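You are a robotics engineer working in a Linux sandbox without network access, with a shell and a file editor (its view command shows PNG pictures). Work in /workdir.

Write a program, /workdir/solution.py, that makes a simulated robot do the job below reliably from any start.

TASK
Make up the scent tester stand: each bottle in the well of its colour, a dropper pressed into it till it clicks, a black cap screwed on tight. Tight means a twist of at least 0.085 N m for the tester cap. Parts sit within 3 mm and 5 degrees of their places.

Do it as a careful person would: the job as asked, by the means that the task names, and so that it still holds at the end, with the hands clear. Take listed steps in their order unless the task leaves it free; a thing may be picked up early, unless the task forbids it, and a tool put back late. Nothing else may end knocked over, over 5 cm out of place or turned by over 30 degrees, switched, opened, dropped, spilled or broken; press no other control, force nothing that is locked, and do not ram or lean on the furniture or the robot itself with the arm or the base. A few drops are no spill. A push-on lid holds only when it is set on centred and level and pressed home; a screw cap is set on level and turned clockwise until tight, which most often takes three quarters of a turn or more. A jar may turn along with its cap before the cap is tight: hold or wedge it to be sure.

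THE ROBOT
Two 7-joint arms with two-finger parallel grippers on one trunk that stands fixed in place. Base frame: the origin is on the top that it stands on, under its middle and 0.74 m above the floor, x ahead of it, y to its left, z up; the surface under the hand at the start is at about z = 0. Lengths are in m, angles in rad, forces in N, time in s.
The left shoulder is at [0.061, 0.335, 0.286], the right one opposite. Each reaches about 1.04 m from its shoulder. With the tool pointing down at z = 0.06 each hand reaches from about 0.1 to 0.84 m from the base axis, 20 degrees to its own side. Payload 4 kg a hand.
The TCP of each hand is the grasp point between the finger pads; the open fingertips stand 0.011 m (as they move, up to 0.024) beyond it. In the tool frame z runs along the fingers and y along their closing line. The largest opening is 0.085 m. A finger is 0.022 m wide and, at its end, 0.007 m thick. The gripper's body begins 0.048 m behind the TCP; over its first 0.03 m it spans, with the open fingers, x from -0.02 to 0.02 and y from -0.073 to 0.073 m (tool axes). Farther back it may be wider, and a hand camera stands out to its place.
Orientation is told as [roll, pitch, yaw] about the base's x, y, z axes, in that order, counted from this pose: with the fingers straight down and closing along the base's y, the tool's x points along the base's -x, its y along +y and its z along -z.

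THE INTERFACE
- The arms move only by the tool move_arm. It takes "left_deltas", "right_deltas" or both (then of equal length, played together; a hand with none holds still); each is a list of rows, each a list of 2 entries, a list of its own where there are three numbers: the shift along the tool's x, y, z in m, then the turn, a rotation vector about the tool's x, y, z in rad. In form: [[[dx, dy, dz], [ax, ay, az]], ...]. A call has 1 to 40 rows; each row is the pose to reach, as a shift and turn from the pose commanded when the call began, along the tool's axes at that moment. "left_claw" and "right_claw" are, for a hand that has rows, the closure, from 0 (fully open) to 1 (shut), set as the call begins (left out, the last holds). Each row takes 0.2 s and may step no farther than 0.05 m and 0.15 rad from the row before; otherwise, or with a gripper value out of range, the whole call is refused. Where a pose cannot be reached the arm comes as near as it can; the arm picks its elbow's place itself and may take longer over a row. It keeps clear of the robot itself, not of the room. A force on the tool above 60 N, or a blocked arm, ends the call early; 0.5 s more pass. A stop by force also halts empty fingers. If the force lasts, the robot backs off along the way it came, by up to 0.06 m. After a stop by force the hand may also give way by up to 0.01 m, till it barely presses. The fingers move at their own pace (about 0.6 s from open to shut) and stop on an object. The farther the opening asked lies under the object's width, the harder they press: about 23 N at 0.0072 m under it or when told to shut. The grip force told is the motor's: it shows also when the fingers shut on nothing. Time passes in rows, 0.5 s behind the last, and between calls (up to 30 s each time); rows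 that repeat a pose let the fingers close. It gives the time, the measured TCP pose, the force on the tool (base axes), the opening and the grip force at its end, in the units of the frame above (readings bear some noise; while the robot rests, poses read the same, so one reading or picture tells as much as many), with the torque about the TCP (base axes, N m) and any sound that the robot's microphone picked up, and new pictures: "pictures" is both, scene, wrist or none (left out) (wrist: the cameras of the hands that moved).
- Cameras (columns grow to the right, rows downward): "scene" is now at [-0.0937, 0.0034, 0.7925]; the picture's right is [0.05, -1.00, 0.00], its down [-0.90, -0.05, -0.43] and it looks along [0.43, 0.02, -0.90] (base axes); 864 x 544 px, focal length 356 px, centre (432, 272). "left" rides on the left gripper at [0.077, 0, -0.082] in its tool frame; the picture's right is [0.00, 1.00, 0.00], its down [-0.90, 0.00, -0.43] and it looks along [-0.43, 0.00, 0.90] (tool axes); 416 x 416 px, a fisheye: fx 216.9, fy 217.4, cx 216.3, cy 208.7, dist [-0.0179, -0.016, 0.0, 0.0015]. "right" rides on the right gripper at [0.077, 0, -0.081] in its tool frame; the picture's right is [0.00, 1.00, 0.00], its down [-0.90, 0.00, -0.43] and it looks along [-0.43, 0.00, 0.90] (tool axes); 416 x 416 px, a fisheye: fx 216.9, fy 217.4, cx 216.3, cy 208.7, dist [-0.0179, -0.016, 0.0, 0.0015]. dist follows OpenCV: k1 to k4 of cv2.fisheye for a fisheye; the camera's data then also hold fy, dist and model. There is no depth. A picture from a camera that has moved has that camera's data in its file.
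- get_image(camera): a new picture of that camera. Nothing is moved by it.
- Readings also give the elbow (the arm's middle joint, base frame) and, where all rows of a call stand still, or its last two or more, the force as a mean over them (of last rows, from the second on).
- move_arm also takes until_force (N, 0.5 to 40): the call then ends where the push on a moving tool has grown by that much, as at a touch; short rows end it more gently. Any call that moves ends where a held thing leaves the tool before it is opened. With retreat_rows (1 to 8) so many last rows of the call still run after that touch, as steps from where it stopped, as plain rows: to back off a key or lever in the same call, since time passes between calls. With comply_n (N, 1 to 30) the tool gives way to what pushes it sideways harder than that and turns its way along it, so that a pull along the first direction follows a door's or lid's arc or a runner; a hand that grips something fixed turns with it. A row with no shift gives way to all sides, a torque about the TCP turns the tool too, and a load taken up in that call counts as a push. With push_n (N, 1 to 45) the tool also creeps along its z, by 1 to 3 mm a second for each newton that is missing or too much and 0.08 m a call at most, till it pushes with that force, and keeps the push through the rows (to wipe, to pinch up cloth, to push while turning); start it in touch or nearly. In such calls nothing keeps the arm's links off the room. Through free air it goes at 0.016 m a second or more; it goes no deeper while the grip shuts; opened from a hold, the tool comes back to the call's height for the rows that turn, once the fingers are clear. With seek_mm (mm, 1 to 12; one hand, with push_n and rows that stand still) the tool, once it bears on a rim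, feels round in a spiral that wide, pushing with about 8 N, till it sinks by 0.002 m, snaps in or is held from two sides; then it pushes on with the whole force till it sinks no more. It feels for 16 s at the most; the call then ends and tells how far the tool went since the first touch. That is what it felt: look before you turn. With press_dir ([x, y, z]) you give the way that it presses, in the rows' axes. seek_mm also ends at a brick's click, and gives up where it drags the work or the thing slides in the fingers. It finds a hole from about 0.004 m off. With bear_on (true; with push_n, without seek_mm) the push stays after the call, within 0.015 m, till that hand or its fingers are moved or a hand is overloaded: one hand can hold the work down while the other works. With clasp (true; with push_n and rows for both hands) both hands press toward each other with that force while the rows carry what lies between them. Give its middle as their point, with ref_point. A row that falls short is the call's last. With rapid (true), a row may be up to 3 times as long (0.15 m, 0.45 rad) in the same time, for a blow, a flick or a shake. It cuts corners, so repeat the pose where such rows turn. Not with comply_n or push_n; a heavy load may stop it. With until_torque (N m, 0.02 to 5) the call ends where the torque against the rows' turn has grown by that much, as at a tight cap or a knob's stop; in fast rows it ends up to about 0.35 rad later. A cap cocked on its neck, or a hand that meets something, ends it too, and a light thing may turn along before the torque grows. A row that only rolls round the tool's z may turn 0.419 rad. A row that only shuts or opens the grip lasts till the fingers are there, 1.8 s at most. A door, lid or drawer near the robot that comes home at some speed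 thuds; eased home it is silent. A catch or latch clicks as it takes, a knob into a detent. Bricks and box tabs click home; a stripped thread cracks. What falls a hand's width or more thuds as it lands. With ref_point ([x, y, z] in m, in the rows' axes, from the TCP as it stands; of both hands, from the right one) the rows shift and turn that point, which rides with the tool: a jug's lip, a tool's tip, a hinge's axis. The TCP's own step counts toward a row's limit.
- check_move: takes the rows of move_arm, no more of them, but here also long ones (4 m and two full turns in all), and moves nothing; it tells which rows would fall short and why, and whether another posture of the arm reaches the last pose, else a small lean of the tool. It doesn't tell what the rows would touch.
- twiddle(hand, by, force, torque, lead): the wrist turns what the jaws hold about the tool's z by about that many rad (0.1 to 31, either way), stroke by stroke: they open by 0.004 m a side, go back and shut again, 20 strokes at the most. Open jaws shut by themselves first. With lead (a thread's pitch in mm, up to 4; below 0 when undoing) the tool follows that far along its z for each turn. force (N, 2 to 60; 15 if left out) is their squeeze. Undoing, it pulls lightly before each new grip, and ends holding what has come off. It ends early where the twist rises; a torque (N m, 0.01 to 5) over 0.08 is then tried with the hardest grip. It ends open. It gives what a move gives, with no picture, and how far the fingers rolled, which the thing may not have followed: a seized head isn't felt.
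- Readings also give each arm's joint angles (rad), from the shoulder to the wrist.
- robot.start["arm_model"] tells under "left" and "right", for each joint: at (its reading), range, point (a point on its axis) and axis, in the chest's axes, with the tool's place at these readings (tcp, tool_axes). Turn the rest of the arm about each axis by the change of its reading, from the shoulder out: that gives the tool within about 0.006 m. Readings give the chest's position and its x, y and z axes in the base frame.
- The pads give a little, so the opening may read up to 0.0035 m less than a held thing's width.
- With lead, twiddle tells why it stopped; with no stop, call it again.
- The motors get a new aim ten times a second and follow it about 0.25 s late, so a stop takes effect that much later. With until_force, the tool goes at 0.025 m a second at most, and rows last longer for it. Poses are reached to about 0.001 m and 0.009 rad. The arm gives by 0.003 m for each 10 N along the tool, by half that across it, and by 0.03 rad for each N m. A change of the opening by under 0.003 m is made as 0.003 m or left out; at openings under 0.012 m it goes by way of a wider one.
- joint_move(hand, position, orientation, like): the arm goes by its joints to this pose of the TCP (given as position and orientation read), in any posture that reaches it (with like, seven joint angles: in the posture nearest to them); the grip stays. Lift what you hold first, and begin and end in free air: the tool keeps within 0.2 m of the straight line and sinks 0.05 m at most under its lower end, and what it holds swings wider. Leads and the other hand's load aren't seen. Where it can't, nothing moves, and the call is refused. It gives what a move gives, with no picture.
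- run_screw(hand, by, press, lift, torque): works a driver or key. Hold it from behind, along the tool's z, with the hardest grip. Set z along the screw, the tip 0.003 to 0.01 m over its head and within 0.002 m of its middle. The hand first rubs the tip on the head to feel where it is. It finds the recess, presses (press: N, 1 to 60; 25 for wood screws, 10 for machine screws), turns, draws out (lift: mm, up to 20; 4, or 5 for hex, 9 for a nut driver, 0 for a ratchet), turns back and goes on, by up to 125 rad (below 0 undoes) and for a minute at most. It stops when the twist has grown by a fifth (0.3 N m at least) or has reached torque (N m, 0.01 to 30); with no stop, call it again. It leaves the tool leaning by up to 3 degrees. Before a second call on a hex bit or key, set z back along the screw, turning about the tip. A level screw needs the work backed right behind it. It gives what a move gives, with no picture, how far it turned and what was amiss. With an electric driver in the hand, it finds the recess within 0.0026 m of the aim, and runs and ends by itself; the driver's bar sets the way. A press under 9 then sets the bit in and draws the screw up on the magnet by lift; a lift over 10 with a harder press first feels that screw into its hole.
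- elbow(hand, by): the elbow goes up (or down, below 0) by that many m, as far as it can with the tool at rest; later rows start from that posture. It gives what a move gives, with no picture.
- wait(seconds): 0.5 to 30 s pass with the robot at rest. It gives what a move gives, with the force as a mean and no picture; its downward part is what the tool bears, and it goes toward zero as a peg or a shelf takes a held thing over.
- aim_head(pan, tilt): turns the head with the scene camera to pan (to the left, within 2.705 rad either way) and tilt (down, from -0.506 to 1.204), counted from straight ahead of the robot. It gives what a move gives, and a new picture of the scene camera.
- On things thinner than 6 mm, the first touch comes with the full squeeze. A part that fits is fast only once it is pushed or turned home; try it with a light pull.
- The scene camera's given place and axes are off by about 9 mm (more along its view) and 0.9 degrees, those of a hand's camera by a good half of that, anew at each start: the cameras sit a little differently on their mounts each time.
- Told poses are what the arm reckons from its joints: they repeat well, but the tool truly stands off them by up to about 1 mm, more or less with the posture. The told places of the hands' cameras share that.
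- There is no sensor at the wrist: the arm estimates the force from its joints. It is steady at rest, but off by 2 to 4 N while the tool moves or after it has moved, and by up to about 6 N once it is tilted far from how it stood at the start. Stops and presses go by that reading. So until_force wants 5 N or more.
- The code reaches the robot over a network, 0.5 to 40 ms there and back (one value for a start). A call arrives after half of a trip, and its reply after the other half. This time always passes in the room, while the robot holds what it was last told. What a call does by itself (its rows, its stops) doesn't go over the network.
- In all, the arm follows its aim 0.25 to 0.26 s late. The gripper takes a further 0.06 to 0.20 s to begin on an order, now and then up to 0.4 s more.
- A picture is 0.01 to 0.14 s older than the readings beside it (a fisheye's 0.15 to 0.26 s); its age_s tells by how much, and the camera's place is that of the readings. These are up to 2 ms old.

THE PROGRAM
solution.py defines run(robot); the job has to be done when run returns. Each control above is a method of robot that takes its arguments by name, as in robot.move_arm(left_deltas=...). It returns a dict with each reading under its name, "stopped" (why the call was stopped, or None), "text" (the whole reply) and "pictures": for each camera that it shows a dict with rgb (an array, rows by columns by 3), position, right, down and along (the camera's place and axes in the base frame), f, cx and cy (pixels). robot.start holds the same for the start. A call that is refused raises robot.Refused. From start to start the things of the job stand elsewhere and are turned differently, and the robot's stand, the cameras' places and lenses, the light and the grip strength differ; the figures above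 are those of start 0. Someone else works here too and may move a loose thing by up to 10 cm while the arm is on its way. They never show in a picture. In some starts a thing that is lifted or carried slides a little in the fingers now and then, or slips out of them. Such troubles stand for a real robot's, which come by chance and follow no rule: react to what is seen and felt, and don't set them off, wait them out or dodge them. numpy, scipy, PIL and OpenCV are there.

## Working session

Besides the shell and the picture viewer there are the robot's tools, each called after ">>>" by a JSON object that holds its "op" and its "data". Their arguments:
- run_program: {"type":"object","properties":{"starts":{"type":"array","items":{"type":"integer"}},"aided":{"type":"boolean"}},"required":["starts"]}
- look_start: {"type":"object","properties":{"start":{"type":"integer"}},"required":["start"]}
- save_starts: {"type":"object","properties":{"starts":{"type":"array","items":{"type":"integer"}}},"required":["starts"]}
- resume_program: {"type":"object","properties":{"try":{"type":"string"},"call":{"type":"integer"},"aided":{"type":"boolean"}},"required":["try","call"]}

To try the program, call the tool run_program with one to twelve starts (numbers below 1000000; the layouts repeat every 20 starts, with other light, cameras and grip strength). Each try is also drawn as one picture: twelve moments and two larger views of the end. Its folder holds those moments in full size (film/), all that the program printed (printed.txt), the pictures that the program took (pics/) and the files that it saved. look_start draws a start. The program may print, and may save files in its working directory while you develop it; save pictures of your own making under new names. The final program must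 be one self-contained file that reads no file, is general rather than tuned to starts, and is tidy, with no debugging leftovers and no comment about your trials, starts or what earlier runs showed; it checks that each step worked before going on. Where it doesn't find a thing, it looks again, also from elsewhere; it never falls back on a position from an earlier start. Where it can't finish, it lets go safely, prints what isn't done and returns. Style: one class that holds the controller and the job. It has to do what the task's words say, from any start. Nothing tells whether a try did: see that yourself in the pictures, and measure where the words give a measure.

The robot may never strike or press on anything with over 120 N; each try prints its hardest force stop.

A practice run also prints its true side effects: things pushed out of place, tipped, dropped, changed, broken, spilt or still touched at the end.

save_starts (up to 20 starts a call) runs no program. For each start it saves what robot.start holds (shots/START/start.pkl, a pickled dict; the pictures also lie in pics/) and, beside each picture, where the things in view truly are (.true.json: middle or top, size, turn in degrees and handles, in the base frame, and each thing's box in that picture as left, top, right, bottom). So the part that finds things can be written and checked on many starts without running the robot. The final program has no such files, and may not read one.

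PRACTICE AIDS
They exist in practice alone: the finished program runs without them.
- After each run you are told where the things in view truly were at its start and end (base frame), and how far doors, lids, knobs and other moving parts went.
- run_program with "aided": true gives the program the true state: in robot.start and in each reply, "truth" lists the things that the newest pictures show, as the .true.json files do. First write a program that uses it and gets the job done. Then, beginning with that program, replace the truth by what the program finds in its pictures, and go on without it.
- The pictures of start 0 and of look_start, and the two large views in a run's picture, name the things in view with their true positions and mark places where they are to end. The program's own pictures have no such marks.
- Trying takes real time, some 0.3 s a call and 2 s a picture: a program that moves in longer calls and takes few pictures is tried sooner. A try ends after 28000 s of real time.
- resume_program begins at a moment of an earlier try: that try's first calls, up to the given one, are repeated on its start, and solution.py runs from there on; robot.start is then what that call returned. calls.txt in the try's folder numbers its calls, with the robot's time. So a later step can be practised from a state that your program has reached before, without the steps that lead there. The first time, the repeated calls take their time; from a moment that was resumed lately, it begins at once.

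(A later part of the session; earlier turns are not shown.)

```bash
cd /workdir && cat src/e_plan.py src/f_job.py
```

```text
    # Planning

    def doubt(self, hand, pose):
        """The cost of a pose like one that has failed before."""
        return sum(hand == tried and np.abs(pose - before).max() < 0.04 for tried, before in self.failed)

    @staticmethod
    def squeeze(poses, opening, blocks):
        """The cost of how closely the hand passes the obstacles on its way down."""
        way = [shift(height * Z) @ poses[-1] for height in (0, 0.012, 0.03, 0.06)] + [poses[0]]
        gap = min(gaps(placed(way, finger_balls(opening)), blocks).min(),
                  gaps(placed(way, body_balls(opening)), blocks).min() - 0.003)
        return 50 * max(0.012 - gap, 0) if gap > 0.0005 else np.inf

    @staticmethod
    def sunk(tool, bite, opening, width):
        """The tool pushed on till its tips are a bite past its origin or near the table; else None."""
        tool = tool @ shift((bite - tip_reach(width)) * Z)
        back = max(0.0015 - lowest_tip(tool, (opening, width)), 0) / -tool[2, 2]
        return tool @ shift(-back * Z) if bite - back > 0.0025 else None

    def plain_grips(self, thing):
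        """Grips round the thing's middle, from any side and at any lean."""
        part, upright = PARTS[thing.kind], is_upright(thing.pose)
        anchor = thing.pose[:3, 3] + (0.009 * Z if upright and thing.kind == 'bottle' else 0)
        yaw = heading(thing.pose[:3, 0 if upright else 2])
        for quarter, lean in product(range(4), (0, 0.26, -0.26, 0.52, -0.52, 0.73, -0.73)):
            width = 2 * part.half[0 if upright or quarter % 2 == 0 else 2]
            tool = shift(anchor) @ turn((yaw + quarter * np.pi / 2) * Z) @ DOWN @ turn(lean * Y)
            for spare, cost in ((0.022, 0), (0.01, 0.25)):
                pose = self.sunk(tool @ shift(0.009 * np.sin(lean) * X), part.bite, width + spare, width)
                if pose is not None and width + spare < WIDEST:
                    yield Data(tool=pose, offset=inv(pose) @ thing.pose, opening=width + spare, width=width,
                               cost=cost + 0.9 * abs(lean), passable=False)

    def foot_grips(self, thing):
        """Grips across the foot of a lying thing that leave its head free for the other hand."""
        part = PARTS[thing.kind]
        taker = hand_balls(part.openings[0])
        for flip, pitch in product((0, np.pi), (0, 0.22, -0.18, 0.44, 0.66)):
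            local = (shift((part.edge - 0.005 * abs(np.tan(pitch))) * Z) @ ACROSS @ turn(pitch * Y)
                     @ shift(-0.011 * X) @ turn(flip * Z))
            meeting = inv(local @ shift((part.bite - tip_reach(part.foot_width)) * Z)) @ inv(shift(part.reach * Z) @ ALONG)
            if gaps(placed([meeting], taker), ball_blocks(body_balls(part.foot_width))).min() < 0.002:
                continue
            for roll, opening in product((0,) if thing.kind == 'bottle' else (0, 0.2, -0.2), part.openings):
                rolled = thing.pose @ turn(roll * Z)
                pose = self.sunk(rolled @ local, part.bite, opening, part.foot_width)
                if pose is not None:
                    cost = 0.9 * abs(pitch) + 1.6 * abs(roll) + 0.25 * (opening < part.openings[0]) + 0.03 * flip
                    yield Data(tool=pose, offset=inv(pose) @ rolled, opening=opening, width=part.foot_width,
                               cost=cost, passable=True)

    def open_wells(self, thing):
        """The wells that are ready for this thing."""
        ready = [well for well, level in enumerate(self.level) if level == KINDS.index(thing.kind)]
        return [well for well in ready if thing.kind != 'bottle' or well == thing.well]

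    def insertion_poses(self, kind, offset, well, spin):
        return approach(self.seat(well, PARTS[kind].seat) @ turn(spin * Z) @ inv(offset), 0.034)

    def insertion(self, hand, kind, offset, wells):
        """The best way for a hand to set what it holds into one of the wells, or None."""
        best = None
        count = 4 if kind == 'bottle' else 12
        for well in wells:
            blocks = self.clutter(but_well=well)
            for spin in np.arange(count) * 2 * np.pi / count:
                poses = self.insertion_poses(kind, offset, well, spin)
                run = self.stations(hand, poses)
                if run is None:
                    continue
                run.well, run.spin = well, spin
                run.cost += self.squeeze(poses, PARTS[kind].head_width + 0.01, blocks) + self.doubt(hand, poses[-1])
                run.cost += 0.1 * abs(run.postures[-1, 6] + SIDE[hand] * (kind == 'cap'))
                if run.cost < (best.cost if best else np.inf):
                    best = run
        return best

    def takers(self, thing, known):
        """For each hand, the well to which it had best take this thing when it is handed it."""
        wells = self.open_wells(thing)
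        offset = shift(PARTS[thing.kind].reach * Z) @ ALONG
        for hand, well in product(HANDS, wells):
            if (hand, well) not in known:
                known[hand, well] = self.insertion(hand, thing.kind, offset, [well])
        return {hand: min((Data(well=well, cost=known[hand, well].cost - (known[OTHER[hand], well] is None))
                           for well in wells if known[hand, well]), key=lambda way: way.cost, default=None)
                for hand in HANDS}

    def choose(self, things):
        """The best plan to bring one of the things to its well, or at least to a better place."""
        known, plans = {}, []
        for thing in things:
            upright = is_upright(thing.pose)
            takers = self.takers(thing, known)
            if not any(takers.values()) and thing.kind != 'bottle':
                continue
            blocks = self.clutter(but_thing=thing)
            grips = list(self.plain_grips(thing)) + ([] if upright else list(self.foot_grips(thing)))
            best = None
            for grip in sorted(grips, key=lambda grip: grip.cost + 4 * (not upright and not grip.passable)):
                direct = grip.passable or (upright and thing.kind == 'bottle')
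                if best and best.cost < grip.cost + 4 * (not direct) - 1:
                    break
                poses = approach(grip.tool, 0.048 if upright else 0.033)
                cost = grip.cost + self.squeeze(poses, grip.opening, blocks)
                for run in (self.stations(hand, poses) for hand in HANDS if cost < np.inf):
                    if run is None:
                        continue
                    if grip.passable:
                        goal = takers[OTHER[run.hand]]
                    else:
                        goal = direct and self.insertion(run.hand, thing.kind, grip.offset, self.open_wells(thing))
                    total = cost + run.cost + self.doubt(run.hand, grip.tool) + (goal.cost if goal else 5)
                    if best is None or total < best.cost:
                        best = Data(thing=thing, grip=grip, run=run, cost=total, well=goal.well if goal else None)
            plans += [best] if best else []
        if not plans:
            raise RuntimeError(f'there is no free grip on any {things[0].kind}')
        return min(plans, key=lambda plan: plan.cost)

    def meeting(self, giver):
        """Runs for both hands to pass a thing in the air, over a free part of the table."""
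        held, taker = self.held[giver], OTHER[giver]
        part, blocks, best = PARTS[held.kind], self.clutter(), None
        rise = np.pi / 4 - np.arcsin(held.offset[2, 2]) / 2
        for x, y, yaw in product((0.32, 0.39), (0, -0.08, 0.08), (0, 0.35, -0.35)):
            pose = flat(x, y, yaw + SIDE[taker] * np.pi / 2, 0.165) @ turn((np.pi / 2 - rise) * Y)
            give = pose @ inv(held.offset)
            giving = self.stations(giver, [give, give @ shift(-0.07 * Z)])
            below = gaps(np.array([x, y, 0.02, 0]), blocks)
            for flip in (0, np.pi) if giving else ():
                offset = shift(part.reach * Z) @ turn(flip * Z) @ ALONG
                take = pose @ inv(offset)
                taking = self.stations(taker, [take @ shift(-0.06 * Z), take])
                if taking is None or gaps(placed([give, take], body_balls(0.045)), blocks).min() < 0.015:
                    continue
                cost = (giving.cost + taking.cost + 0.3 * abs(yaw) + 4 * max(0.06 - below, 0)
                        + self.doubt(giver, give) + self.doubt(taker, take))
                if best is None or cost < best.cost:
                    best = Data(giving=giving, taking=taking, offset=offset, cost=cost)
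        if best is None:
            raise RuntimeError('the hands find no place to meet')
        return best

    def resting_place(self, hand):
        """A run that lays the held thing on a free spot in reach of both hands; a bottle upright if it can be."""
        held = self.held[hand]
        part, blocks, best = PARTS[held.kind], self.clutter(), None
        axis = held.offset[:3, 2]
        angle = np.arctan2(axis[0], -axis[2])
        if abs(axis[1]) > 0.7:
            lean = 0.0
        elif held.kind == 'bottle' and abs(angle) < 0.85:
            lean = angle
        else:
            lean = min((angle + np.pi / 2, angle - np.pi / 2, angle - 1.5 * np.pi, angle + 1.5 * np.pi),
                       key=lambda value: abs(value - 0.05))
        tool = DOWN @ turn(np.clip(lean, -0.75, 0.95) * Y)
        pose = tool @ held.offset
        slope = abs(pose[2, 2])
        lowest = min(pose[2, 3] - slope * part.half[2] - np.sqrt(max(1 - slope ** 2, 0)) * part.half[0],
                     lowest_tip(tool, (held.width,)))
        tool = shift(np.r_[-pose[:2, 3], 0.001 - lowest]) @ tool
        spots = [(x, y) for x, y in product(np.arange(0.2, 0.5, 0.03), np.arange(-0.27, 0.28, 0.03))
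                 if all(0.26 < norm(arm.shoulder[:2] - (x, y)) < 0.67 for arm in self.arms.values())]
        room = gaps(np.c_[spots, np.tile((0.01, 0), (len(spots), 1))], blocks)
        for index, yaw in product(np.argsort(-room)[:6], np.arange(8) * np.pi / 4):
            poses = approach(flat(*spots[index], yaw) @ tool, 0.02)
            run = self.stations(hand, poses)
            if run is not None:
                run.cost += self.squeeze(poses, held.width + 0.015, blocks) - 10 * min(room[index], 0.08)
                run.cost += self.doubt(hand, poses[-1])
                best = run if run.cost < (best.cost if best else np.inf) else best
        if best is None:
            raise RuntimeError(f'there is no free spot for the {held.kind}')
        return best

    def viewpoint(self, target, height, hands=HANDS, roll=None):
        """A run to where a hand's camera looks down on the target, with the wrist near a given roll."""
        blocks, best = self.room(), None
        for hand, yaw in product(hands, np.arange(12) * np.pi / 6):
            tool = flat(*target, yaw, height) @ DOWN @ shift(-0.04 * X)
            offset = tool[:2, 3] - self.arms[hand].shoulder[:2]
            for nearest in (0.22, 0.3):
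                change = np.clip(norm(offset), nearest, 0.62) - norm(offset)
                pose = shift(np.r_[unit(offset) * change, 0]) @ tool
                run = self.stations(hand, [pose])
                if run is None or gaps(placed([pose], body_balls(WIDEST)), blocks).min() < 0.025:
                    continue
                run.cost += 8 * abs(change) + (0 if roll is None else abs(run.postures[0, 6] - roll))
                best = run if best is None or run.cost < best.cost else best
        return best

    # The job

    def attempt(self, run, meeting=False):
        """Travels to a run, which counts as failed until it has been carried out."""
        self.trying = (run.hand, run.poses[-1])
        self.travel(run, meeting)

    def is_at(self, run, index):
        offset, rotation = between(self.pose(run.hand), run.poses[index])
        return (norm(offset) < (0.015 if index else 0.04) and norm(rotation) < 0.3
                and self.can_reach(run.hand, *run.poses[index:]))

    def candidates(self, kind):
        """The known things of a kind that a well is waiting for; searches if there are none."""
        for searching in (False, True):
            if searching:
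                self.survey(kind)
            things = [thing for thing in self.things if thing.kind == kind and self.open_wells(thing)]
            if things:
                return things
        raise RuntimeError(f'no {kind} was found')

    def close_in(self, kind):
        """Brings a hand over a thing, looking from high and from low; gives the plan for it."""
        plan = self.choose(self.candidates(kind))
        for _ in range(6):
            hand, thing = plan.run.hand, plan.thing
            self.attempt(plan.run)
            self.set_opening(hand, plan.grip.opening)
            self.map_table(self.look(hand))
            for index in (0, 1):
                if not any(thing is other for other in self.candidates(kind)):
                    plan = self.choose(self.candidates(kind))
                    break
                plan = self.choose([thing])
                if plan.run.hand != hand or not self.is_at(plan.run, index):
                    self.failed.append(self.trying) if index == 0 and not self.can_reach(hand, self.trying[1]) else None
                    break
                self.trying = (hand, plan.grip.tool)
                self.set_opening(hand, plan.grip.opening)
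                self.reach(hand, *plan.run.poses[index:2])
                if index:
                    return plan
                self.examine(thing, self.look(hand))
        raise RuntimeError(f'no hand got over a {kind}')

    def pick(self, plan):
        hand, grip, thing = plan.run.hand, plan.grip, plan.thing
        self.reach(hand, grip.tool, until_force=10)
        width = self.set_opening(hand, 0)
        if abs(width - grip.width) > (0.0012 if grip.passable and thing.kind == 'dropper' else 0.005):
            self.set_opening(hand, max(grip.opening, width + 0.006))
            self.forget(thing)
            raise RuntimeError(f'the grip on the {thing.kind} is {width * 1000:.1f} mm wide')
        self.forget(thing)
        self.held[hand] = Data(kind=thing.kind, well=thing.well, offset=grip.offset, width=width)
        self.reach(hand, plan.run.poses[0])
        self.check_held(hand, [self.look(hand)])

    def set_down(self, hand):
        held = self.held[hand]
        run = self.resting_place(hand)
        self.attempt(run)
        self.reach(hand, run.poses[1])
        self.glide(hand, run.poses[2], until_force=7)
        self.let_go(hand, held.width + 0.015)
        self.reach(hand, run.poses[0])
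        self.map_table(self.look(hand))

    def hand_over(self, giver):
        """Passes the held thing to the other hand, which takes it by its head."""
        taker, held = OTHER[giver], self.held[giver]
        part, meeting = PARTS[held.kind], self.meeting(giver)
        self.attempt(meeting.giving)
        self.attempt(meeting.taking, meeting=True)
        self.set_opening(taker, part.openings[0])
        self.check_held(giver, [self.look(giver), self.look(taker)])
        goal = self.pose(giver) @ held.offset @ inv(meeting.offset)
        for back in (0, 0.003):
            self.reach(taker, goal @ shift(-0.02 * Z))
            self.reach(taker, goal @ shift(-back * Z), until_force=10)
            width = self.set_opening(taker, 0)
            if abs(width - part.head_width) < 0.002:
                break
            self.set_opening(taker, part.openings[0])
        else:
            self.reach(taker, meeting.taking.poses[0])
            raise RuntimeError(f'the {taker} hand got no proper hold on the {held.kind}')
        self.held[taker] = Data(kind=held.kind, well=held.well, offset=meeting.offset, width=width)
        self.let_go(giver, part.openings[0])
        self.reach(giver, meeting.giving.poses[1])
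        self.check_held(taker, [self.look(taker), self.look(giver)])

    def line_up(self, hand, well):
        """Holds the thing just above its place, as freshly seen; gives the pose at which it is in."""
        held = self.held[hand]
        for _ in range(3):
            run = self.insertion(hand, held.kind, held.offset, [well])
            if run is None:
                break
            self.attempt(run)
            for index in (0, 1):
                view = self.look(hand)
                self.refit_stand(view)
                self.check_held(hand, [view])
                run.poses = self.insertion_poses(held.kind, held.offset, well, run.spin)
                if not self.is_at(run, index):
                    self.failed.append(self.trying)
                    break
                self.reach(hand, *run.poses[index:2])
            else:
                return run.poses[2]
        raise RuntimeError(f'the {hand} hand cannot get over well {well + 1}')

    def lower(self, hand, goal, slack):
        """Lowers the thing into its place, feeling for it if need be; tells whether it went in."""
        self.glide(hand, shift(-0.006 * Z) @ goal, until_force=7)
        if self.pose(hand)[2, 3] - goal[2, 3] > slack:
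            self.press(hand, 10, seek_mm=4, press_dir=(-goal[2, :3]).tolist())
        return self.pose(hand)[2, 3] - goal[2, 3] < slack

    def seat_bottle(self, hand, goal):
        return self.lower(hand, goal, 0.006)

    def seat_dropper(self, hand, goal):
        self.sounds = ''
        if self.lower(hand, goal, 0.0045):
            for force in (18, 24, 32):
                if 'snap' not in self.sounds:
                    self.press(hand, force, rows=8)
        return 'snap' in self.sounds

    def free_roll(self, hand, well, way):
        """How far the hand can roll one way over a well, up to a stroke's half."""
        pose, blocks = self.pose(hand), self.clutter(but_well=well) + self.arm_blocks(OTHER[hand])
        for angle in np.arange(0.1, 2.05, 0.1):
            if (gaps(placed([pose @ turn(way * angle * Z)], body_balls(0.04)), blocks).min() < 0.004
                    or abs(self.posture(hand)[6] + SIDE[hand] * way * angle) > 2.5):
                break
        return angle - 0.1

    def roll(self, hand, angle, **options):
        rows = [[[0, 0, 0], [0, 0, float(step)]] for step in np.linspace(0, angle, int(abs(angle) / 0.35) + 2)[1:]]
        self.command('move_arm', **{hand + '_deltas': rows}, **options)

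    def screw_cap(self, hand, well):
        """Turns the cap on, stroke by stroke, until it has run down its thread and is tight."""
        start = self.pose(hand)
        ahead = self.free_roll(hand, well, 1)
        self.press(hand, 5, rows=3)
        self.roll(hand, ahead, push_n=5)
        self.let_go(hand, PARTS['cap'].head_width + 0.01)
        tight = 0
        for _ in range(16):
            back = self.free_roll(hand, well, -1)
            self.roll(hand, -back)
            reply = self.command('twiddle', hand=hand, by=max(self.free_roll(hand, well, 1), 0.5),
                                 force=20, torque=CAP_TORQUE, lead=3.0)
            tight = tight + 1 if 'torque asked' in reply['text'] else 0
            if tight == 2:
                return start[2, 3] - self.pose(hand)[2, 3] > 0.001
        return False

    def insert(self, hand, well):
        kind = self.held[hand].kind
        for _ in range(3):
            goal = self.line_up(hand, well)
            if kind == 'cap':
                done = self.lower(hand, goal, 0.005)
            else:
                done = self.seat_bottle(hand, goal) if kind == 'bottle' else self.seat_dropper(hand, goal)
            if done:
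                break
            self.rise(hand)
        else:
            raise RuntimeError(f'the {kind} does not go into its place at well {well + 1}')
        if kind == 'cap' and not self.screw_cap(hand, well):
            print(f'The cap at well {well + 1} did not get tight.')
        self.let_go(hand, PARTS[kind].head_width + 0.01)
        self.level[well] += 1
        self.rise(hand)
        self.confirm(well, self.look(hand))

    def mount(self, kind):
        """Brings one thing of a kind to its place, or to a spot from where that can be done."""
        plan = self.close_in(kind)
        self.pick(plan)
        hand = plan.run.hand
        if plan.well is None:
            return self.set_down(hand)
        if plan.grip.passable:
            self.hand_over(hand)
            hand = OTHER[hand]
        self.insert(hand, plan.well)

    def clear_hands(self):
        """Puts down what the hands hold and draws them up."""
        for hand in HANDS:
            if self.held[hand] is None and self.width(hand) < 0.02:
                self.set_opening(hand, 0.028)
            self.rise(hand)
        for hand in HANDS:
            if self.held[hand] is not None:
                self.set_down(hand)

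    def persist(self, step, done, tries):
        """Repeats a step until it is done, starting afresh after each setback."""
        for _ in range(tries):
            if done():
                break
            self.trying = None
            try:
                self.clear_hands()
                step()
            except (RuntimeError, self.robot.Refused) as setback:
                print(f'Setback at {self.state["t"]:.0f} s: {setback}')
                self.failed += [self.trying] if self.trying else []
        return done()

    def work(self):
        if self.persist(self.get_bearings, lambda: self.tags is not None, 3):
            for level, kind in enumerate(KINDS):
                self.persist(lambda: self.mount(kind), lambda: level not in self.level, 16)
        self.persist(self.finish, lambda: self.finished, 3)
        for well, level in enumerate(self.level):
            if level < len(KINDS):
                print(f'Not done: well {well + 1} lacks its {", ".join(KINDS[level:])}.')

    def finish(self):
        for hand in HANDS:
            self.park(hand)
        self.finished = True


def run(robot):
    TesterStand(robot).work()
```

```bash
cd /workdir && cat dev/log.py dev/lg.py dev/t_map.py dev/t_held.py dev/allmap.sh dev/aid.py dev/fake.py; ls runs | tail -20; ls runs/011_start0
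```

```text
import pickle, sys, traceback, time
NAMES = ['jasmine', 'orange', 'apple', 'peony', 'sandalwood']


class Logged(TesterStand):
    """dev only: logs views and calls"""
    def __init__(self, robot):
        super().__init__(robot)
        self.log, self.calls, self.truth = [], [], robot.start.get('truth')
        self.out = open('trace.txt', 'w')

    def say(self, *a):
        print(f'{self.state["t"]:7.1f}', *a, file=self.out, flush=True)

    def command(self, control, **k):
        t0 = self.state['t']
        try:
            return super().command(control, **k)
        finally:
            o = self.state
            if control != 'wait':
                hand = k.get('hand') or ('left' if 'left_deltas' in k else 'right')
                extra = [l for l in o.get('text', '').split('\n') if not l.startswith(('left', 'right', 'chest', 'head', 't:', 'truth', 'picture')) and len(l) < 250]
                dq = '' if 'like' not in k else 'dq %.2f' % np.abs(np.array(k['like']) - self.posture(hand)).max()
                f = sys._getframe(1); names = []
                while f and len(names) < 4:
                    names.append(f.f_code.co_name); f = f.f_back
                self.say('  ', '<'.join(names[:3]), hand[0], 'dt %.1f' % (o['t'] - t0), np.round(o[hand + '_position'], 4).tolist(), 'w', o[hand + '_grip_width'],
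                         'F', o[hand + '_contact_force'], 'q', np.round(self.posture(hand), 2).tolist(), dq,
                         {a: b for a, b in k.items() if a in ('by', 'until_force', 'push_n', 'seek_mm')} or '', extra or '')

    def look(self, camera):
        self.command('wait', seconds=0.5)
        o = self.robot.get_image(camera=camera)
        self.truth = o.get('truth')
        view = self.view(camera, o['pictures'][camera])
        f = sys._getframe(1)
        view.truth, view.index = self.truth, len(self.log)
        self.log.append(dict(camera=camera, tag=f.f_code.co_name, up=f.f_back.f_code.co_name, truth=self.truth,
                             picture={k: v for k, v in o['pictures'][camera].items() if k != 'rgb'},
                             png=cv2.imencode('.png', o['pictures'][camera]['rgb'])[1].tobytes(),
                             state={k: v for k, v in self.state.items() if k not in ('pictures', 'truth', 'text')},
                             held={h: v and dict(vars(v)) for h, v in self.held.items()}, level=list(self.level),
                             things=[(t.kind, t.well, t.pose.copy()) for t in self.things], stand=self.stand, board=self.board,
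                             mounts={k: v.copy() for k, v in self.mounts.items()}, trying=self.trying))
        self.say('LOOK', len(self.log) - 1, camera, f.f_code.co_name)
        for hand in HANDS:
            held = self.held[hand]
            if held and self.truth:
                want = self.pose(hand) @ held.offset
                near = min(self.truth, key=lambda t: norm(np.array(t['centre']) - want[:3, 3]))
                err = self.pose(hand)[:3, :3].T @ (np.array(near['centre']) - want[:3, 3]) * 1000
                if norm(err) < 40:
                    tilt = np.degrees(np.arccos(np.clip(want[2, 2], -1, 1)))
                    self.say('HELD', hand, held.kind, 'err', err.round(1).tolist(), 'tilt', round(tilt), near['tilt'], 'SLID' if norm(err) > 2.5 else '')
        return view

    def choose(self, things):
        plan = super().choose(things)
        g = plan.grip
        self.say('PLAN', plan.thing.kind, plan.thing.pose[:3, 3].round(3).tolist(), plan.run.hand, 'well', plan.well, 'cost %.2f' % plan.cost,
                 'lean %.0f' % np.degrees(np.arccos(min(1, -g.tool[2, 2]))), 'open', round(g.opening, 3), 'pass', g.passable, 'off', g.offset[:3, 3].round(4).tolist())
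        return plan

    def persist(self, step, done, tries):
        def traced():
            try:
                step()
            except Exception as e:
                self.say('SETBACK', repr(e), [f.name for f in traceback.extract_tb(e.__traceback__)][2:])
                raise
        return super().persist(traced, done, tries)

    def work(self):
        try:
            super().work()
        finally:
            pickle.dump(dict(log=self.log, start={k: v for k, v in self.robot.start.items() if k != 'pictures'}, corner=self.corner, card=self.card), open('log.pkl', 'wb'))
            print('END t', self.state['t'], 'level', self.level, 'pics', len(self.log))


def run(robot):
    Logged(robot).work()
import sys,pickle,glob; sys.path.insert(0,'/workdir/dev')
from sol import *
def load(run):
    L=pickle.load(open(f'/workdir/runs/{run}/log.pkl','rb')); j=TesterStand(Data(start=L['start'])); j.corner,j.card=L['corner'],L['card']
    return j,L['log']
def rgb(e): return cv2.imdecode(np.frombuffer(e['png'],np.uint8),1)
def setup(j,e,mounts=False):
    j.state=e['state']; j.held={h:v and Data(**v) for h,v in e['held'].items()}; j.level=list(e['level'])
    if mounts: j.mounts={k:v.copy() for k,v in e['mounts'].items()}
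def view(j,e,mounts=False):
    setup(j,e,mounts); v=j.view(e['camera'],dict(e['picture'],rgb=rgb(e))); v.rgb=rgb(e); v.truth=e['truth']; return v
def sheet(ims,cols,name='pics/m.png'):
    H=max(i.shape[0] for i in ims);W=max(i.shape[1] for i in ims)
    ims=[cv2.copyMakeBorder(np.ascontiguousarray(i),0,H-i.shape[0],0,W-i.shape[1],0) for i in ims]
    while len(ims)%cols: ims.append(ims[0]*0)
    cv2.imwrite('/workdir/'+name,np.vstack([np.hstack(ims[i:i+cols]) for i in range(0,len(ims),cols)])[...,::-1])
def label(im,t):
    im=np.ascontiguousarray(im); cv2.putText(im,str(t),(2,11),0,.4,(255,0,0),1); return im
if __name__=='__main__':
    j,L=load(sys.argv[1]); sheet([label(rgb(L[int(i)]),f"{i} {L[int(i)]['tag']}") for i in sys.argv[2:]],4)
def loaded(run):
    j,L=load(run); vars(j).update(pickle.load(open(f'/workdir/runs/{run}/cal.pkl','rb'))); return j,L
NAMES = ['jasmine', 'orange', 'apple', 'peony', 'sandalwood']
def kind_of(n): return 'cap' if 'cap' in n else 'dropper' if 'insert' in n else 'bottle' if n.split()[0] in NAMES else None
"""replay the looks of a log through map_table and compare with the truth"""
from lg import *
import time
r=sys.argv[1]; j,L=loaded(r); ims=[]; N=[0,0]
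def crop(v,c,txt,th=None):
    u=project(v,c); Rr=int(217*.045/norm(c-v.pose[:3,3]))
    im=cv2.resize(cv2.getRectSubPix(v.rgb,(2*Rr+1,2*Rr+1),tuple(map(float,u))),(200,200),interpolation=cv2.INTER_CUBIC); k=200/(2*Rr+1)
    if th:
        for p in (drawn(v,th.pose,outline(th.kind,v,th.pose))[0]-u)*k+100: im[int(p[1])%200,int(p[0])%200]=(0,255,255)
    ims.append(label(im,f'{r[9:]}:{v.i} {txt}'))
orig=j.map_table; note=j.note
def noted(v,s,th): th.last=s; note(v,s,th)
j.note=noted
def mapped(v):
    seen=orig(v); T=[t for t in v.truth if kind_of(t['name'])]
    for th in seen:
        s=th.last; N[0]+=1
        d,t=min([(norm(np.array(t['centre'])-s.pose[:3,3]),t) for t in T if kind_of(t['name'])==th.kind]+[(9,None)],key=lambda x:x[0])
        if d>.004+.005*s.distance: crop(v,s.pose[:3,3],f'F {s.worth:.2f} d{s.distance:.2f}',s)
        elif th.kind=='bottle' and th.well not in(None,NAMES.index(t['name'].split()[0])): crop(v,s.pose[:3,3],f'WELL {th.well}',s)
    free=cv2.erode(v.table*cover(v,j.stand_blocks()+j.board_blocks()),np.ones((9,9)),borderValue=0)
    for t in T:
        c=np.array(t['centre']); d=norm(c-v.pose[:3,3])
        if c[2]<.043 and d<.3 and sample(free,project(v,c))>.99 and not any(norm(th.last.pose[:3,3]-c)<.008 for th in seen): crop(v,c,f'MISS d{d:.2f}')
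    return seen
j.map_table=mapped
def mk(i): v=j.shade(view(j,L[i])); v.i=i; return v
j.take_stock([mk(i) for i in range(14)])
for i,e in list(enumerate(L))[14:]:
    if e['tag']=='pick':
        for h,held in e['held'].items():
            if held: j.things=[th for th in j.things if norm(th.pose[:3,3]-(e['trying'][1]@held['offset'])[:3,3])>.012]
    if e['tag'] in('close_in','look_at','set_down'): mapped(mk(i))
print(r,N,len(ims)); pickle.dump(ims,open(f'/tmp/ims_{r}.pkl','wb'))
from t_cal import *
ims=[]
for r in sys.argv[1:]:
    j,L=loaded(r)
    for i,e in enumerate(L):
        hs=[h for h in HANDS if e['held'][h]]
        if not hs: continue
        h=hs[0]; I=[i]
        if e['camera']!=h: I=[i-1,i]
        V=[j.shade(view(j,L[k])) for k in I]; held=j.held[h]; want=j.pose(h)@held.offset; t=time.time()
        near=min(e['truth'],key=lambda t:norm(np.array(t['centre'])-want[:3,3])); err=j.pose(h)[:3,:3].T@(near['centre']-want[:3,3])*1e3
        pose=j.check_held(h,V); n,ag=j.debug
        print(r[9:],I,held.kind,e['tag'],'true',err.round(1),'fit',(n*(1e3,1e3,57,1e3,1e3,1e3)).round(1)[:3*len(I)],np.array(ag).ravel())
        if held.kind!='bottle':
            v=V[-1]; u=project(v,pose[:3,3]); R=40
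            im=cv2.resize(cv2.getRectSubPix(np.uint8(255*(v.rgb/255)**.7),(2*R+1,2*R+1),tuple(map(float,u))),(243,243),interpolation=cv2.INTER_CUBIC)
            px=drawn(v,pose,outline(held.kind,v,pose))[0]
            for p,c in zip((px-u)*3+121,sample(v.clear,px)): im[int(p[1])%243,int(p[0])%243]=(0,255,0) if c>.5 else (255,0,0)
            ims.append(label(im,i))
sheet(ims,7)
export OMP_NUM_THREADS=1; printf '%s\n' "$@" | xargs -P2 -n1 python3 t_map.py
python3 -c "
from lg import *
sheet([i for r in sys.argv[1:] for i in pickle.load(open(f'/tmp/ims_{r}.pkl','rb'))][:64],8)" "$@"


class Aided(Logged):
    """dev only: truth in place of sight"""
    def true(self, view, word):
        return [t for t in (view.truth or []) if word in t['name']]

    def take_fixtures(self, view):
        for t in self.true(view, 'stand'):
            self.stand = flat(*t['centre'][:2], np.radians(t['yaw']))
        for t in self.true(view, 'board'):
            self.board = flat(*t['centre'][:2], np.radians(t['yaw']))

    def find_stand(self, views):
        for view in views:
            self.take_fixtures(view)

    def calibrate(self, hand, views):
        self.find_stand(views)

    def read_tags(self):
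        self.tags = True

    def refit_stand(self, view):
        self.take_fixtures(view)

    def check_held(self, hand, views):
        pass

    def confirm(self, well, view):
        pass

    def examine(self, thing, view):
        self.map_table(view)

    def let_go(self, hand, opening):
        held = self.held[hand]
        if held is not None:
            self.dropped = self.pose(hand) @ held.offset
        super().let_go(hand, opening)

    def map_table(self, view):
        self.take_fixtures(view)
        for t in view.truth or []:
            name, c = t['name'], np.array(t['centre'])
            kind = 'cap' if 'cap' in name else 'dropper' if 'insert' in name else 'bottle' if name.split()[0] in NAMES else None
            if kind is None or c[2] > 0.043:
                continue
            well = NAMES.index(name.split()[0]) if kind == 'bottle' else None
            old = [o for o in self.things if o.kind == kind and (o.well == well if kind == 'bottle' else norm(o.pose[:3, 3] - c) < 0.012)]
            yaw = np.radians(t['yaw']) + np.pi * (kind == 'cap')
            if kind != 'bottle' and old:
                yaw = heading(old[0].pose[:3, 2])
            elif hasattr(self, 'dropped') and norm(self.dropped[:3, 3] - c) < 0.02 and kind != 'bottle':
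                yaw = heading(self.dropped[:3, 2])
            pose = upright_pose(kind, *c[:2], yaw) if c[2] > PARTS[kind].lying[0] + 0.003 else lying_pose(kind, *c[:2], yaw)
            if old:
                if norm(old[0].pose[:3, 3] - c) > 0.004:
                    self.say('MOVED', name, old[0].pose[:3, 3].round(3), c)
                old[0].pose = pose
            else:
                self.things.append(Data(kind=kind, well=well, pose=pose))
                self.say('NEW', t)
        for thing in list(self.things):
            if norm(thing.pose[:2, 3] - view.pose[:2, 3]) < 0.13 and not any(norm(np.array(t['centre']) - thing.pose[:3, 3]) < 0.013 for t in view.truth):
                self.say('GONE', thing.kind, thing.pose[:3, 3].round(3))
                self.forget(thing)


def run(robot):
    Aided(robot).work()
import sys,pickle,time,os; sys.path.insert(0,'/workdir/dev')
import importlib
S=importlib.import_module(os.environ.get('MOD','sol_aid')); globals().update(vars(S))
from lay import things
BOARD={0:(.38,-.065),1:(.41,-.29),2:(.4,-.18),3:(.41,-.18),4:(.4,-.17),5:(.38,-.09),6:(.4,-.27),7:(.34,-.08),8:(.38,-.11),9:(.38,-.15),10:(.3,-.17),11:(.38,-.17),12:(.39,-.15),13:(.39,-.16),14:(.39,-.05),15:(.38,-.17),16:(.37,-.15),17:(.39,-.17),18:(.39,-.26),19:(.29,-.16)}
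class Fake:
    class Refused(Exception): pass
    def __init__(s,k,T=None):
        os.chdir('/workdir')
        s.start=pickle.load(open(f'shots/{k}/start.pkl','rb')); s.j=TesterStand(Data(start=s.start)); s.t=0
        s.q={h:s.j.posture(h) for h in HANDS}; s.w={h:.085 for h in HANDS}; s.hold={h:None for h in HANDS}; s.obj=[]; s.turned=0
        s.fixed=[dict(name='dropper board',centre=[*BOARD[k],.007],yaw=0,tilt=0)]
        for t in T or things(k):
            n=t['name'];c=t['centre'];a=np.radians(t['yaw'])
            if 'stand' in n: s.fixed.append(t); s.stand=flat(*c[:2],a)
            elif 'cap' in n: s.obj.append(Data(name=n,kind='cap',pose=lying_pose('cap',*c[:2],a+np.pi)))
            elif 'insert' in n: s.obj.append(Data(name=n,kind='dropper',pose=lying_pose('dropper',*c[:2],a)))
            else: s.obj.append(Data(name=n,kind='bottle',pose=upright_pose('bottle',*c[:2],a)))
        os.makedirs(f'/tmp/f{os.getpid()}',exist_ok=True); os.chdir(f'/tmp/f{os.getpid()}')
    def P(s,h): return s.j.forward(h,[s.q[h]])[0][0]
    def ik(s,h,T,q):
        q=np.array(q,float)
        for _ in range(30):
            Ps=s.j.forward(h,np.vstack([q,q+1e-4*np.eye(7)]))[0]
            e=np.concatenate(between(Ps[0],T))
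            if norm(e)<1e-5: break
            D=inv(Ps[0])@Ps[1:]; J=np.c_[D[:,:3,3],D[:,2,1],D[:,0,2],D[:,1,0]].T/1e-4
            q+=np.clip(J.T@np.linalg.solve(J@J.T+1e-5*np.eye(6),e),-.3,.3)
        return q
    def reply(s,**k):
        o=dict(t=round(s.t,1),stopped=None,text='')
        for h in HANDS:
            T=s.P(h)
            if s.hold[h]: s.hold[h][0].pose=T@s.hold[h][1]
            o.update({h+'_position':T[:3,3].tolist(),h+'_orientation':Rotation.from_matrix((T@DOWN)[:3,:3]).as_euler('xyz').tolist(),h+'_joint angles':s.q[h].tolist(),h+'_grip_width':s.w[h],h+'_contact_force':0})
        o.update(k); return o
    def aim_head(s,**k): return s.reply(pictures=s.start['pictures'])
    def wait(s,seconds): s.t+=seconds; return s.reply()
    def get_image(s,camera):
        p=dict(s.start['pictures'][camera]); T=s.P(camera); p['position']=moved(T,[.077,0,-.082]); p['rgb']=p['rgb'][:8,:8]
        tr=[dict(name=o.name,centre=o.pose[:3,3].round(4).tolist(),tilt=0,yaw=np.degrees(heading(o.pose[:3,0 if is_upright(o.pose) else 2]))+180*(o.kind=='cap')) for o in s.obj]
        return dict(pictures={camera:p},truth=tr+s.fixed)
    def joint_move(s,hand,position,orientation,like):
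        T=shift(position); T[:3,:3]=Rotation.from_euler('xyz',orientation).as_matrix(); q=s.ik(hand,T@DOWN,like)
        s.t+=.5+2.95*np.abs(q-s.q[hand]).max(); s.q[hand]=q; return s.reply()
    def check_move(s,**k): return dict(text='every row is in reach')
    def twiddle(s,hand,by,**k):
        s.t+=8; s.turned+=by; s.q[hand]=s.ik(hand,s.P(hand)@turn(by*Z)@shift(.001*Z),s.q[hand])
        return s.reply(text='torque asked' if s.turned>7 else '')
    def move_arm(s,**k):
        h='left' if 'left_deltas' in k else 'right'; rows=k[h+'_deltas']; assert len(rows)<=40
        T0=s.P(h); extra={}; s.t+=.5+.2*len(rows)+2*('until_force' in k)
        for a,b in rows: s.q[h]=s.ik(h,T0@shift(a)@turn(b),s.q[h])
        if s.hold[h] and 'until_force' in k:
            o=s.hold[h][0]; c=(s.P(h)@s.hold[h][1])[:3,3]; l=moved(inv(s.stand),c)
            if abs(l[0])<.15 and abs(l[1])<.04 and c[2]<PARTS[o.kind].seat: s.q[h]=s.ik(h,shift((PARTS[o.kind].seat-c[2])*Z)@s.P(h),s.q[h]); extra['stopped']='force'; s.turned=0
        if k.get('push_n',0)>14: extra['heard']='snap'
        c=k.get(h+'_claw')
        if c is not None:
            s.t+=.6; s.reply(); s.w[h]=.085*(1-c)
            if c<1: s.hold[h]=None
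            else:
                T=s.P(h); o=min(s.obj,key=lambda o:norm(o.pose[:3,3]-moved(T,.018*Z))); off=inv(T)@o.pose; p=PARTS[o.kind]
                if norm(off[:3,3]-.018*Z)<.035:
                    s.hold[h]=(o,off); s.w[h]=2*p.half[2] if abs(off[1,2])>.7 else p.head_width if off[2,2]<-.9 else p.foot_width if abs(off[0,3])>.012 else 2*p.half[0]
        return s.reply(**extra)
def go(k,T=None,tag=None):
    t=time.time(); r=Fake(k,T); j=Aided(r); j.unhidden=(lambda f:(lambda v:f(v) if v.camera=='scene' else None))(j.unhidden); j.work()
    tr=open('trace.txt').read(); open(f'/tmp/trace{tag or k}.txt','w').write(tr)
    print('start',tag or k,'cpu %.0f'%(time.time()-t),'relays',tr.count('let_go<set_down'),'parks',tr.count('swing<park'))
if __name__=='__main__' or True:
    for k in sys.argv[1:]: go(int(k))
002_start1
003_start0
004_start0
005_start0
005_start17
005_start8
006_start0
007_start0
008_start0
009_start0
010_start0
011_start0
011_start1
011_start15
011_start19
cal.pkl
calls.txt
film
film.png
log.pkl
pics
printed.txt
solution.py
trace.txt
```

```bash
cd /workdir && grep -h SETBACK runs/011_start*/trace.txt | cut -c1-260; echo; grep -n "stopped\|Stopped\|STOP" runs/011_start0/trace.txt | cut -c1-330 | head -30
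```

```text
  388.9 SETBACK RuntimeError('the grip on the dropper is 0.0 mm wide') ['mount', 'pick']
  409.6 SETBACK RuntimeError('the grip on the dropper is 0.0 mm wide') ['mount', 'pick']
  433.2 SETBACK RuntimeError('the grip on the dropper is 0.0 mm wide') ['mount', 'pick']
  451.6 SETBACK RuntimeError('the grip on the dropper is 0.0 mm wide') ['mount', 'pick']
  470.1 SETBACK RuntimeError('the grip on the dropper is 0.0 mm wide') ['mount', 'pick']
  488.1 SETBACK RuntimeError('the grip on the dropper is 0.0 mm wide') ['mount', 'pick']
  506.1 SETBACK RuntimeError('the grip on the dropper is 0.0 mm wide') ['mount', 'pick']
  525.8 SETBACK RuntimeError('the grip on the dropper is 0.0 mm wide') ['mount', 'pick']
  544.2 SETBACK RuntimeError('the grip on the dropper is 0.0 mm wide') ['mount', 'pick']
  562.5 SETBACK RuntimeError('the grip on the dropper is 0.0 mm wide') ['mount', 'pick']
  577.9 SETBACK RuntimeError('the grip on the dropper is 0.0 mm wide') ['mount', 'pick']
  591.6 SETBACK RuntimeError('the grip on the dropper is 0.0 mm wide') ['mount', 'pick']
  607.3 SETBACK RuntimeError('the grip on the dropper is 0.0 mm wide') ['mount', 'pick']
  627.2 SETBACK RuntimeError('the grip on the dropper is 0.0 mm wide') ['mount', 'pick']
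  258.8 SETBACK RuntimeError('the grip on the dropper is 0.0 mm wide') ['mount', 'pick']
  279.1 SETBACK RuntimeError('the grip on the dropper is 0.0 mm wide') ['mount', 'pick']
  292.7 SETBACK RuntimeError('the grip on the dropper is 0.0 mm wide') ['mount', 'pick']
  332.9 SETBACK RuntimeError('the grip on the dropper is 0.0 mm wide') ['mount', 'pick']
  349.6 SETBACK RuntimeError('the grip on the dropper is 15.5 mm wide') ['mount', 'pick']
  365.6 SETBACK RuntimeError("the left hand fell short: stopped in row 1 (left hand): the force on the tool changed by as much as was asked; the commanded pose now lies on the row's line, as far along as the tool got") ['mount', 'pick', 'reach']
  381.9 SETBACK RuntimeError("the right hand fell short: stopped in row 1 (right hand): the force on the tool changed by as much as was asked; the commanded pose now lies on the row's line, as far along as the tool got") ['mount', 'pick', 'reach']
  401.5 SETBACK RuntimeError('the grip on the dropper is 0.0 mm wide') ['mount', 'pick']
  420.3 SETBACK RuntimeError('the grip on the dropper is 0.0 mm wide') ['mount', 'pick']
  439.6 SETBACK RuntimeError('the grip on the dropper is 0.0 mm wide') ['mount', 'pick']
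  451.1 SETBACK RuntimeError('the left hand fell short: None') ['mount', 'pick', 'reach']
  464.6 SETBACK RuntimeError('the grip on the dropper is 0.0 mm wide') ['mount', 'pick']
  481.9 SETBACK RuntimeError('the grip on the dropper is 0.0 mm wide') ['mount', 'pick']
  497.3 SETBACK RuntimeError('the grip on the dropper is 0.0 mm wide') ['mount', 'pick']
  510.6 SETBACK RuntimeError('the grip on the dropper is 0.0 mm wide') ['mount', 'pick']
  135.0 SETBACK RuntimeError('the bottle slipped out of the left hand') ['mount', 'pick', 'reach', 'glide', 'command', 'command']
  189.6 SETBACK Refused('it found no way there; nothing moved') ['mount', 'insert', 'line_up', 'attempt', 'travel', 'swing', 'command', 'command', 'call', '_answer']
  257.2 SETBACK RuntimeError("the left hand fell short: stopped in row 1 (left hand): the force on the tool changed by as much as was asked; the commanded pose now lies on the row's line, as far along as the tool got") ['mount', 'pick', 'reach']
  365.5 SETBACK RuntimeError('the grip on the dropper is 0.0 mm wide') ['mount', 'pick']
  381.7 SETBACK RuntimeError('the grip on the dropper is 0.0 mm wide') ['mount', 'pick']
  402.2 SETBACK RuntimeError('the grip on the dropper is 0.0 mm wide') ['mount', 'pick']
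  415.6 SETBACK RuntimeError('the grip on the dropper is 1.9 mm wide') ['mount', 'pick']
  428.5 SETBACK RuntimeError('the grip on the dropper is 0.0 mm wide') ['mount', 'pick']
  441.6 SETBACK RuntimeError('the grip on the dropper is 0.0 mm wide') ['mount', 'pick']
  456.4 SETBACK RuntimeError('the grip on the dropper is 0.0 mm wide') ['mount', 'pick']
  471.9 SETBACK RuntimeError('the grip on the dropper is 0.0 mm wide') ['mount', 'pick']
  486.4 SETBACK RuntimeError('the grip on the dropper is 0.0 mm wide') ['mount', 'pick']
  499.0 SETBACK RuntimeError('the grip on the dropper is 0.0 mm wide') ['mount', 'pick']
  515.9 SETBACK RuntimeError('the grip on the dropper is 0.0 mm wide') ['mount', 'pick']
  529.6 SETBACK RuntimeError('the grip on the dropper is 1.9 mm wide') ['mount', 'pick']
  543.4 SETBACK RuntimeError('the grip on the dropper is 0.0 mm wide') ['mount', 'pick']
  556.7 SETBACK RuntimeError('the grip on the dropper is 0.0 mm wide') ['mount', 'pick']
  570.9 SETBACK RuntimeError('the grip on the dropper is 1.9 mm wide') ['mount', 'pick']
  585.0 SETBACK RuntimeError('the grip on the dropper is 0.0 mm wide') ['mount', 'pick']
  255.1 SETBACK RuntimeError('the grip on the dropper is 0.0 mm wide') ['mount', 'pick']
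  274.3 SETBACK RuntimeError('the grip on the dropper is 0.0 mm wide') ['mount', 'pick']
  292.6 SETBACK RuntimeError('the grip on the dropper is 0.0 mm wide') ['mount', 'pick']
  307.8 SETBACK RuntimeError('the grip on the dropper is 0.0 mm wide') ['mount', 'pick']
  321.6 SETBACK RuntimeError('the grip on the dropper is 0.0 mm wide') ['mount', 'pick']
  335.5 SETBACK RuntimeError('the grip on the dropper is 0.0 mm wide') ['mount', 'pick']
  349.2 SETBACK RuntimeError('the grip on the dropper is 0.0 mm wide') ['mount', 'pick']
  364.4 SETBACK RuntimeError('the grip on the dropper is 0.0 mm wide') ['mount', 'pick']
  379.5 SETBACK RuntimeError('the grip on the dropper is 0.0 mm wide') ['mount', 'pick']
  394.6 SETBACK RuntimeError('the grip on the dropper is 0.0 mm wide') ['mount', 'pick']
  409.6 SETBACK RuntimeError('the grip on the dropper is 0.0 mm wide') ['mount', 'pick']
  424.3 SETBACK RuntimeError('the grip on the dropper is 0.0 mm wide') ['mount', 'pick']
  439.3 SETBACK RuntimeError('the grip on the dropper is 2.1 mm wide') ['mount', 'pick']
  456.8 SETBACK RuntimeError('the grip on the dropper is 0.0 mm wide') ['mount', 'pick']
  475.3 SETBACK RuntimeError('the grip on the dropper is 2.1 mm wide') ['mount', 'pick']
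  490.7 SETBACK RuntimeError('the grip on the dropper is 0.0 mm wide') ['mount', 'pick']

69:  114.0    glide<lower<seat_bottle r dt 2.3 [0.2285, 0.2621, 0.0706] w 0.0301 F [-0.5, -2.3, 0.5] q [1.27, 0.95, -0.03, 1.13, 0.02, 1.07, -0.05]  {'until_force': 7} ["stopped in row 2 (right hand): the force on the tool changed by as much as was asked; the commanded pose now lies on the row's line, as far along as the tool go
94:  145.3    glide<lower<seat_bottle r dt 2.3 [0.1595, 0.0493, 0.0715] w 0.0301 F [-1.8, -1.3, 0.5] q [1.3, 0.55, -0.02, 2.02, 0.01, 0.57, -0.06]  {'until_force': 7} ["stopped in row 2 (right hand): the force on the tool changed by as much as was asked; the commanded pose now lies on the row's line, as far along as the tool got
119:  175.6    glide<lower<seat_bottle r dt 2.3 [0.1935, 0.1548, 0.072] w 0.0301 F [-2.3, -0.4, 1.7] q [1.33, 0.62, 0.03, 1.92, 0.0, 0.35, -0.05]  {'until_force': 7} ["stopped in row 2 (right hand): the force on the tool changed by as much as was asked; the commanded pose now lies on the row's line, as far along as the tool got"
144:  207.2    glide<lower<seat_bottle r dt 2.3 [0.2116, 0.2078, 0.0711] w 0.0301 F [-1.9, -0.8, 1.1] q [1.3, 0.7, -0.0, 1.72, 0.02, 0.46, -0.05]  {'until_force': 7} ["stopped in row 2 (right hand): the force on the tool changed by as much as was asked; the commanded pose now lies on the row's line, as far along as the tool got"
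170:  244.9    glide<lower<seat_bottle l dt 2.1 [0.1764, 0.1007, 0.0736] w 0.0301 F [0.3, -0.9, -0.1] q [1.32, 0.47, 0.06, 2.26, 0.22, 0.63, 0.43]  {'until_force': 7} ["stopped in row 2 (left hand): the force on the tool changed by as much as was asked; the commanded pose now lies on the row's line, as far along as the tool got"
213:  303.6    glide<lower<seat_dropper r dt 2.3 [0.2291, 0.2625, 0.1171] w 0.0125 F [-0.9, 1.9, 1.4] q [1.28, 0.89, -0.01, 1.09, 0.0, 1.16, -0.04]  {'until_force': 7} ["stopped in row 2 (right hand): the force on the tool changed by as much as was asked; the commanded pose now lies on the row's line, as far along as the tool go
256:  365.0    glide<lower<seat_dropper r dt 2.4 [0.2121, 0.2095, 0.1165] w 0.0128 F [-1.7, -1.2, 1.9] q [1.29, 0.76, -0.01, 1.35, 0.01, 1.02, -0.04]  {'until_force': 7} ["stopped in row 2 (right hand): the force on the tool changed by as much as was asked; the commanded pose now lies on the row's line, as far along as the tool 
510:  691.5    glide<lower<insert r dt 2.5 [0.2114, 0.209, 0.1185] w 0.0259 F [-1.3, -1.1, 0.2] q [1.27, 0.76, -0.04, 1.36, 0.03, 1.02, 0.99]  {'until_force': 7} ["stopped in row 2 (right hand): the force on the tool changed by as much as was asked; the commanded pose now lies on the row's line, as far along as the tool got"]
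521:  744.8    screw_cap<insert<mount r dt 14.8 [0.2111, 0.2085, 0.1115] w 0.0384 F [-1.8, -1.0, 0.2] q [0.88, 0.94, -0.84, 1.34, 0.7, 1.17, -1.37]  {'by': np.float64(1.9)} ['fingers rolled: 1.257', 'strokes: 3', 'stopped: the twist at the wrist rose to the torque asked for']
523:  758.8    screw_cap<insert<mount r dt 11.7 [0.2116, 0.2094, 0.1106] w 0.0397 F [-2.2, -0.4, 0.5] q [0.77, 1.12, -1.23, 1.33, 1.04, 1.38, 0.18]  {'by': np.float64(1.9)} ['fingers rolled: 0.035', 'strokes: 2', 'stopped: the twist at the wrist rose to the torque asked for']
565:  813.8    glide<lower<insert r dt 2.4 [0.228, 0.2625, 0.1191] w 0.0253 F [-0.7, -0.5, -0.5] q [1.28, 0.89, -0.03, 1.09, 0.02, 1.17, 1.0]  {'until_force': 7} ["stopped in row 2 (right hand): the force on the tool changed by as much as was asked; the commanded pose now lies on the row's line, as far along as the tool got"]
576:  866.7    screw_cap<insert<mount r dt 14.7 [0.2291, 0.262, 0.1112] w 0.0392 F [-0.8, -1.0, -0.1] q [1.02, 0.99, -0.64, 1.08, 0.55, 1.23, -1.15]  {'by': np.float64(1.9)} ['fingers rolled: 1.361', 'strokes: 3', 'stopped: the twist at the wrist rose to the torque asked for']
578:  880.6    screw_cap<insert<mount r dt 11.6 [0.2288, 0.2615, 0.111] w 0.0387 F [-0.2, 0.2, -0.3] q [0.9, 1.11, -1.03, 1.08, 0.9, 1.37, 0.45]  {'by': np.float64(1.9)} ['fingers rolled: 0.035', 'strokes: 2', 'stopped: the twist at the wrist rose to the torque asked for']
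```

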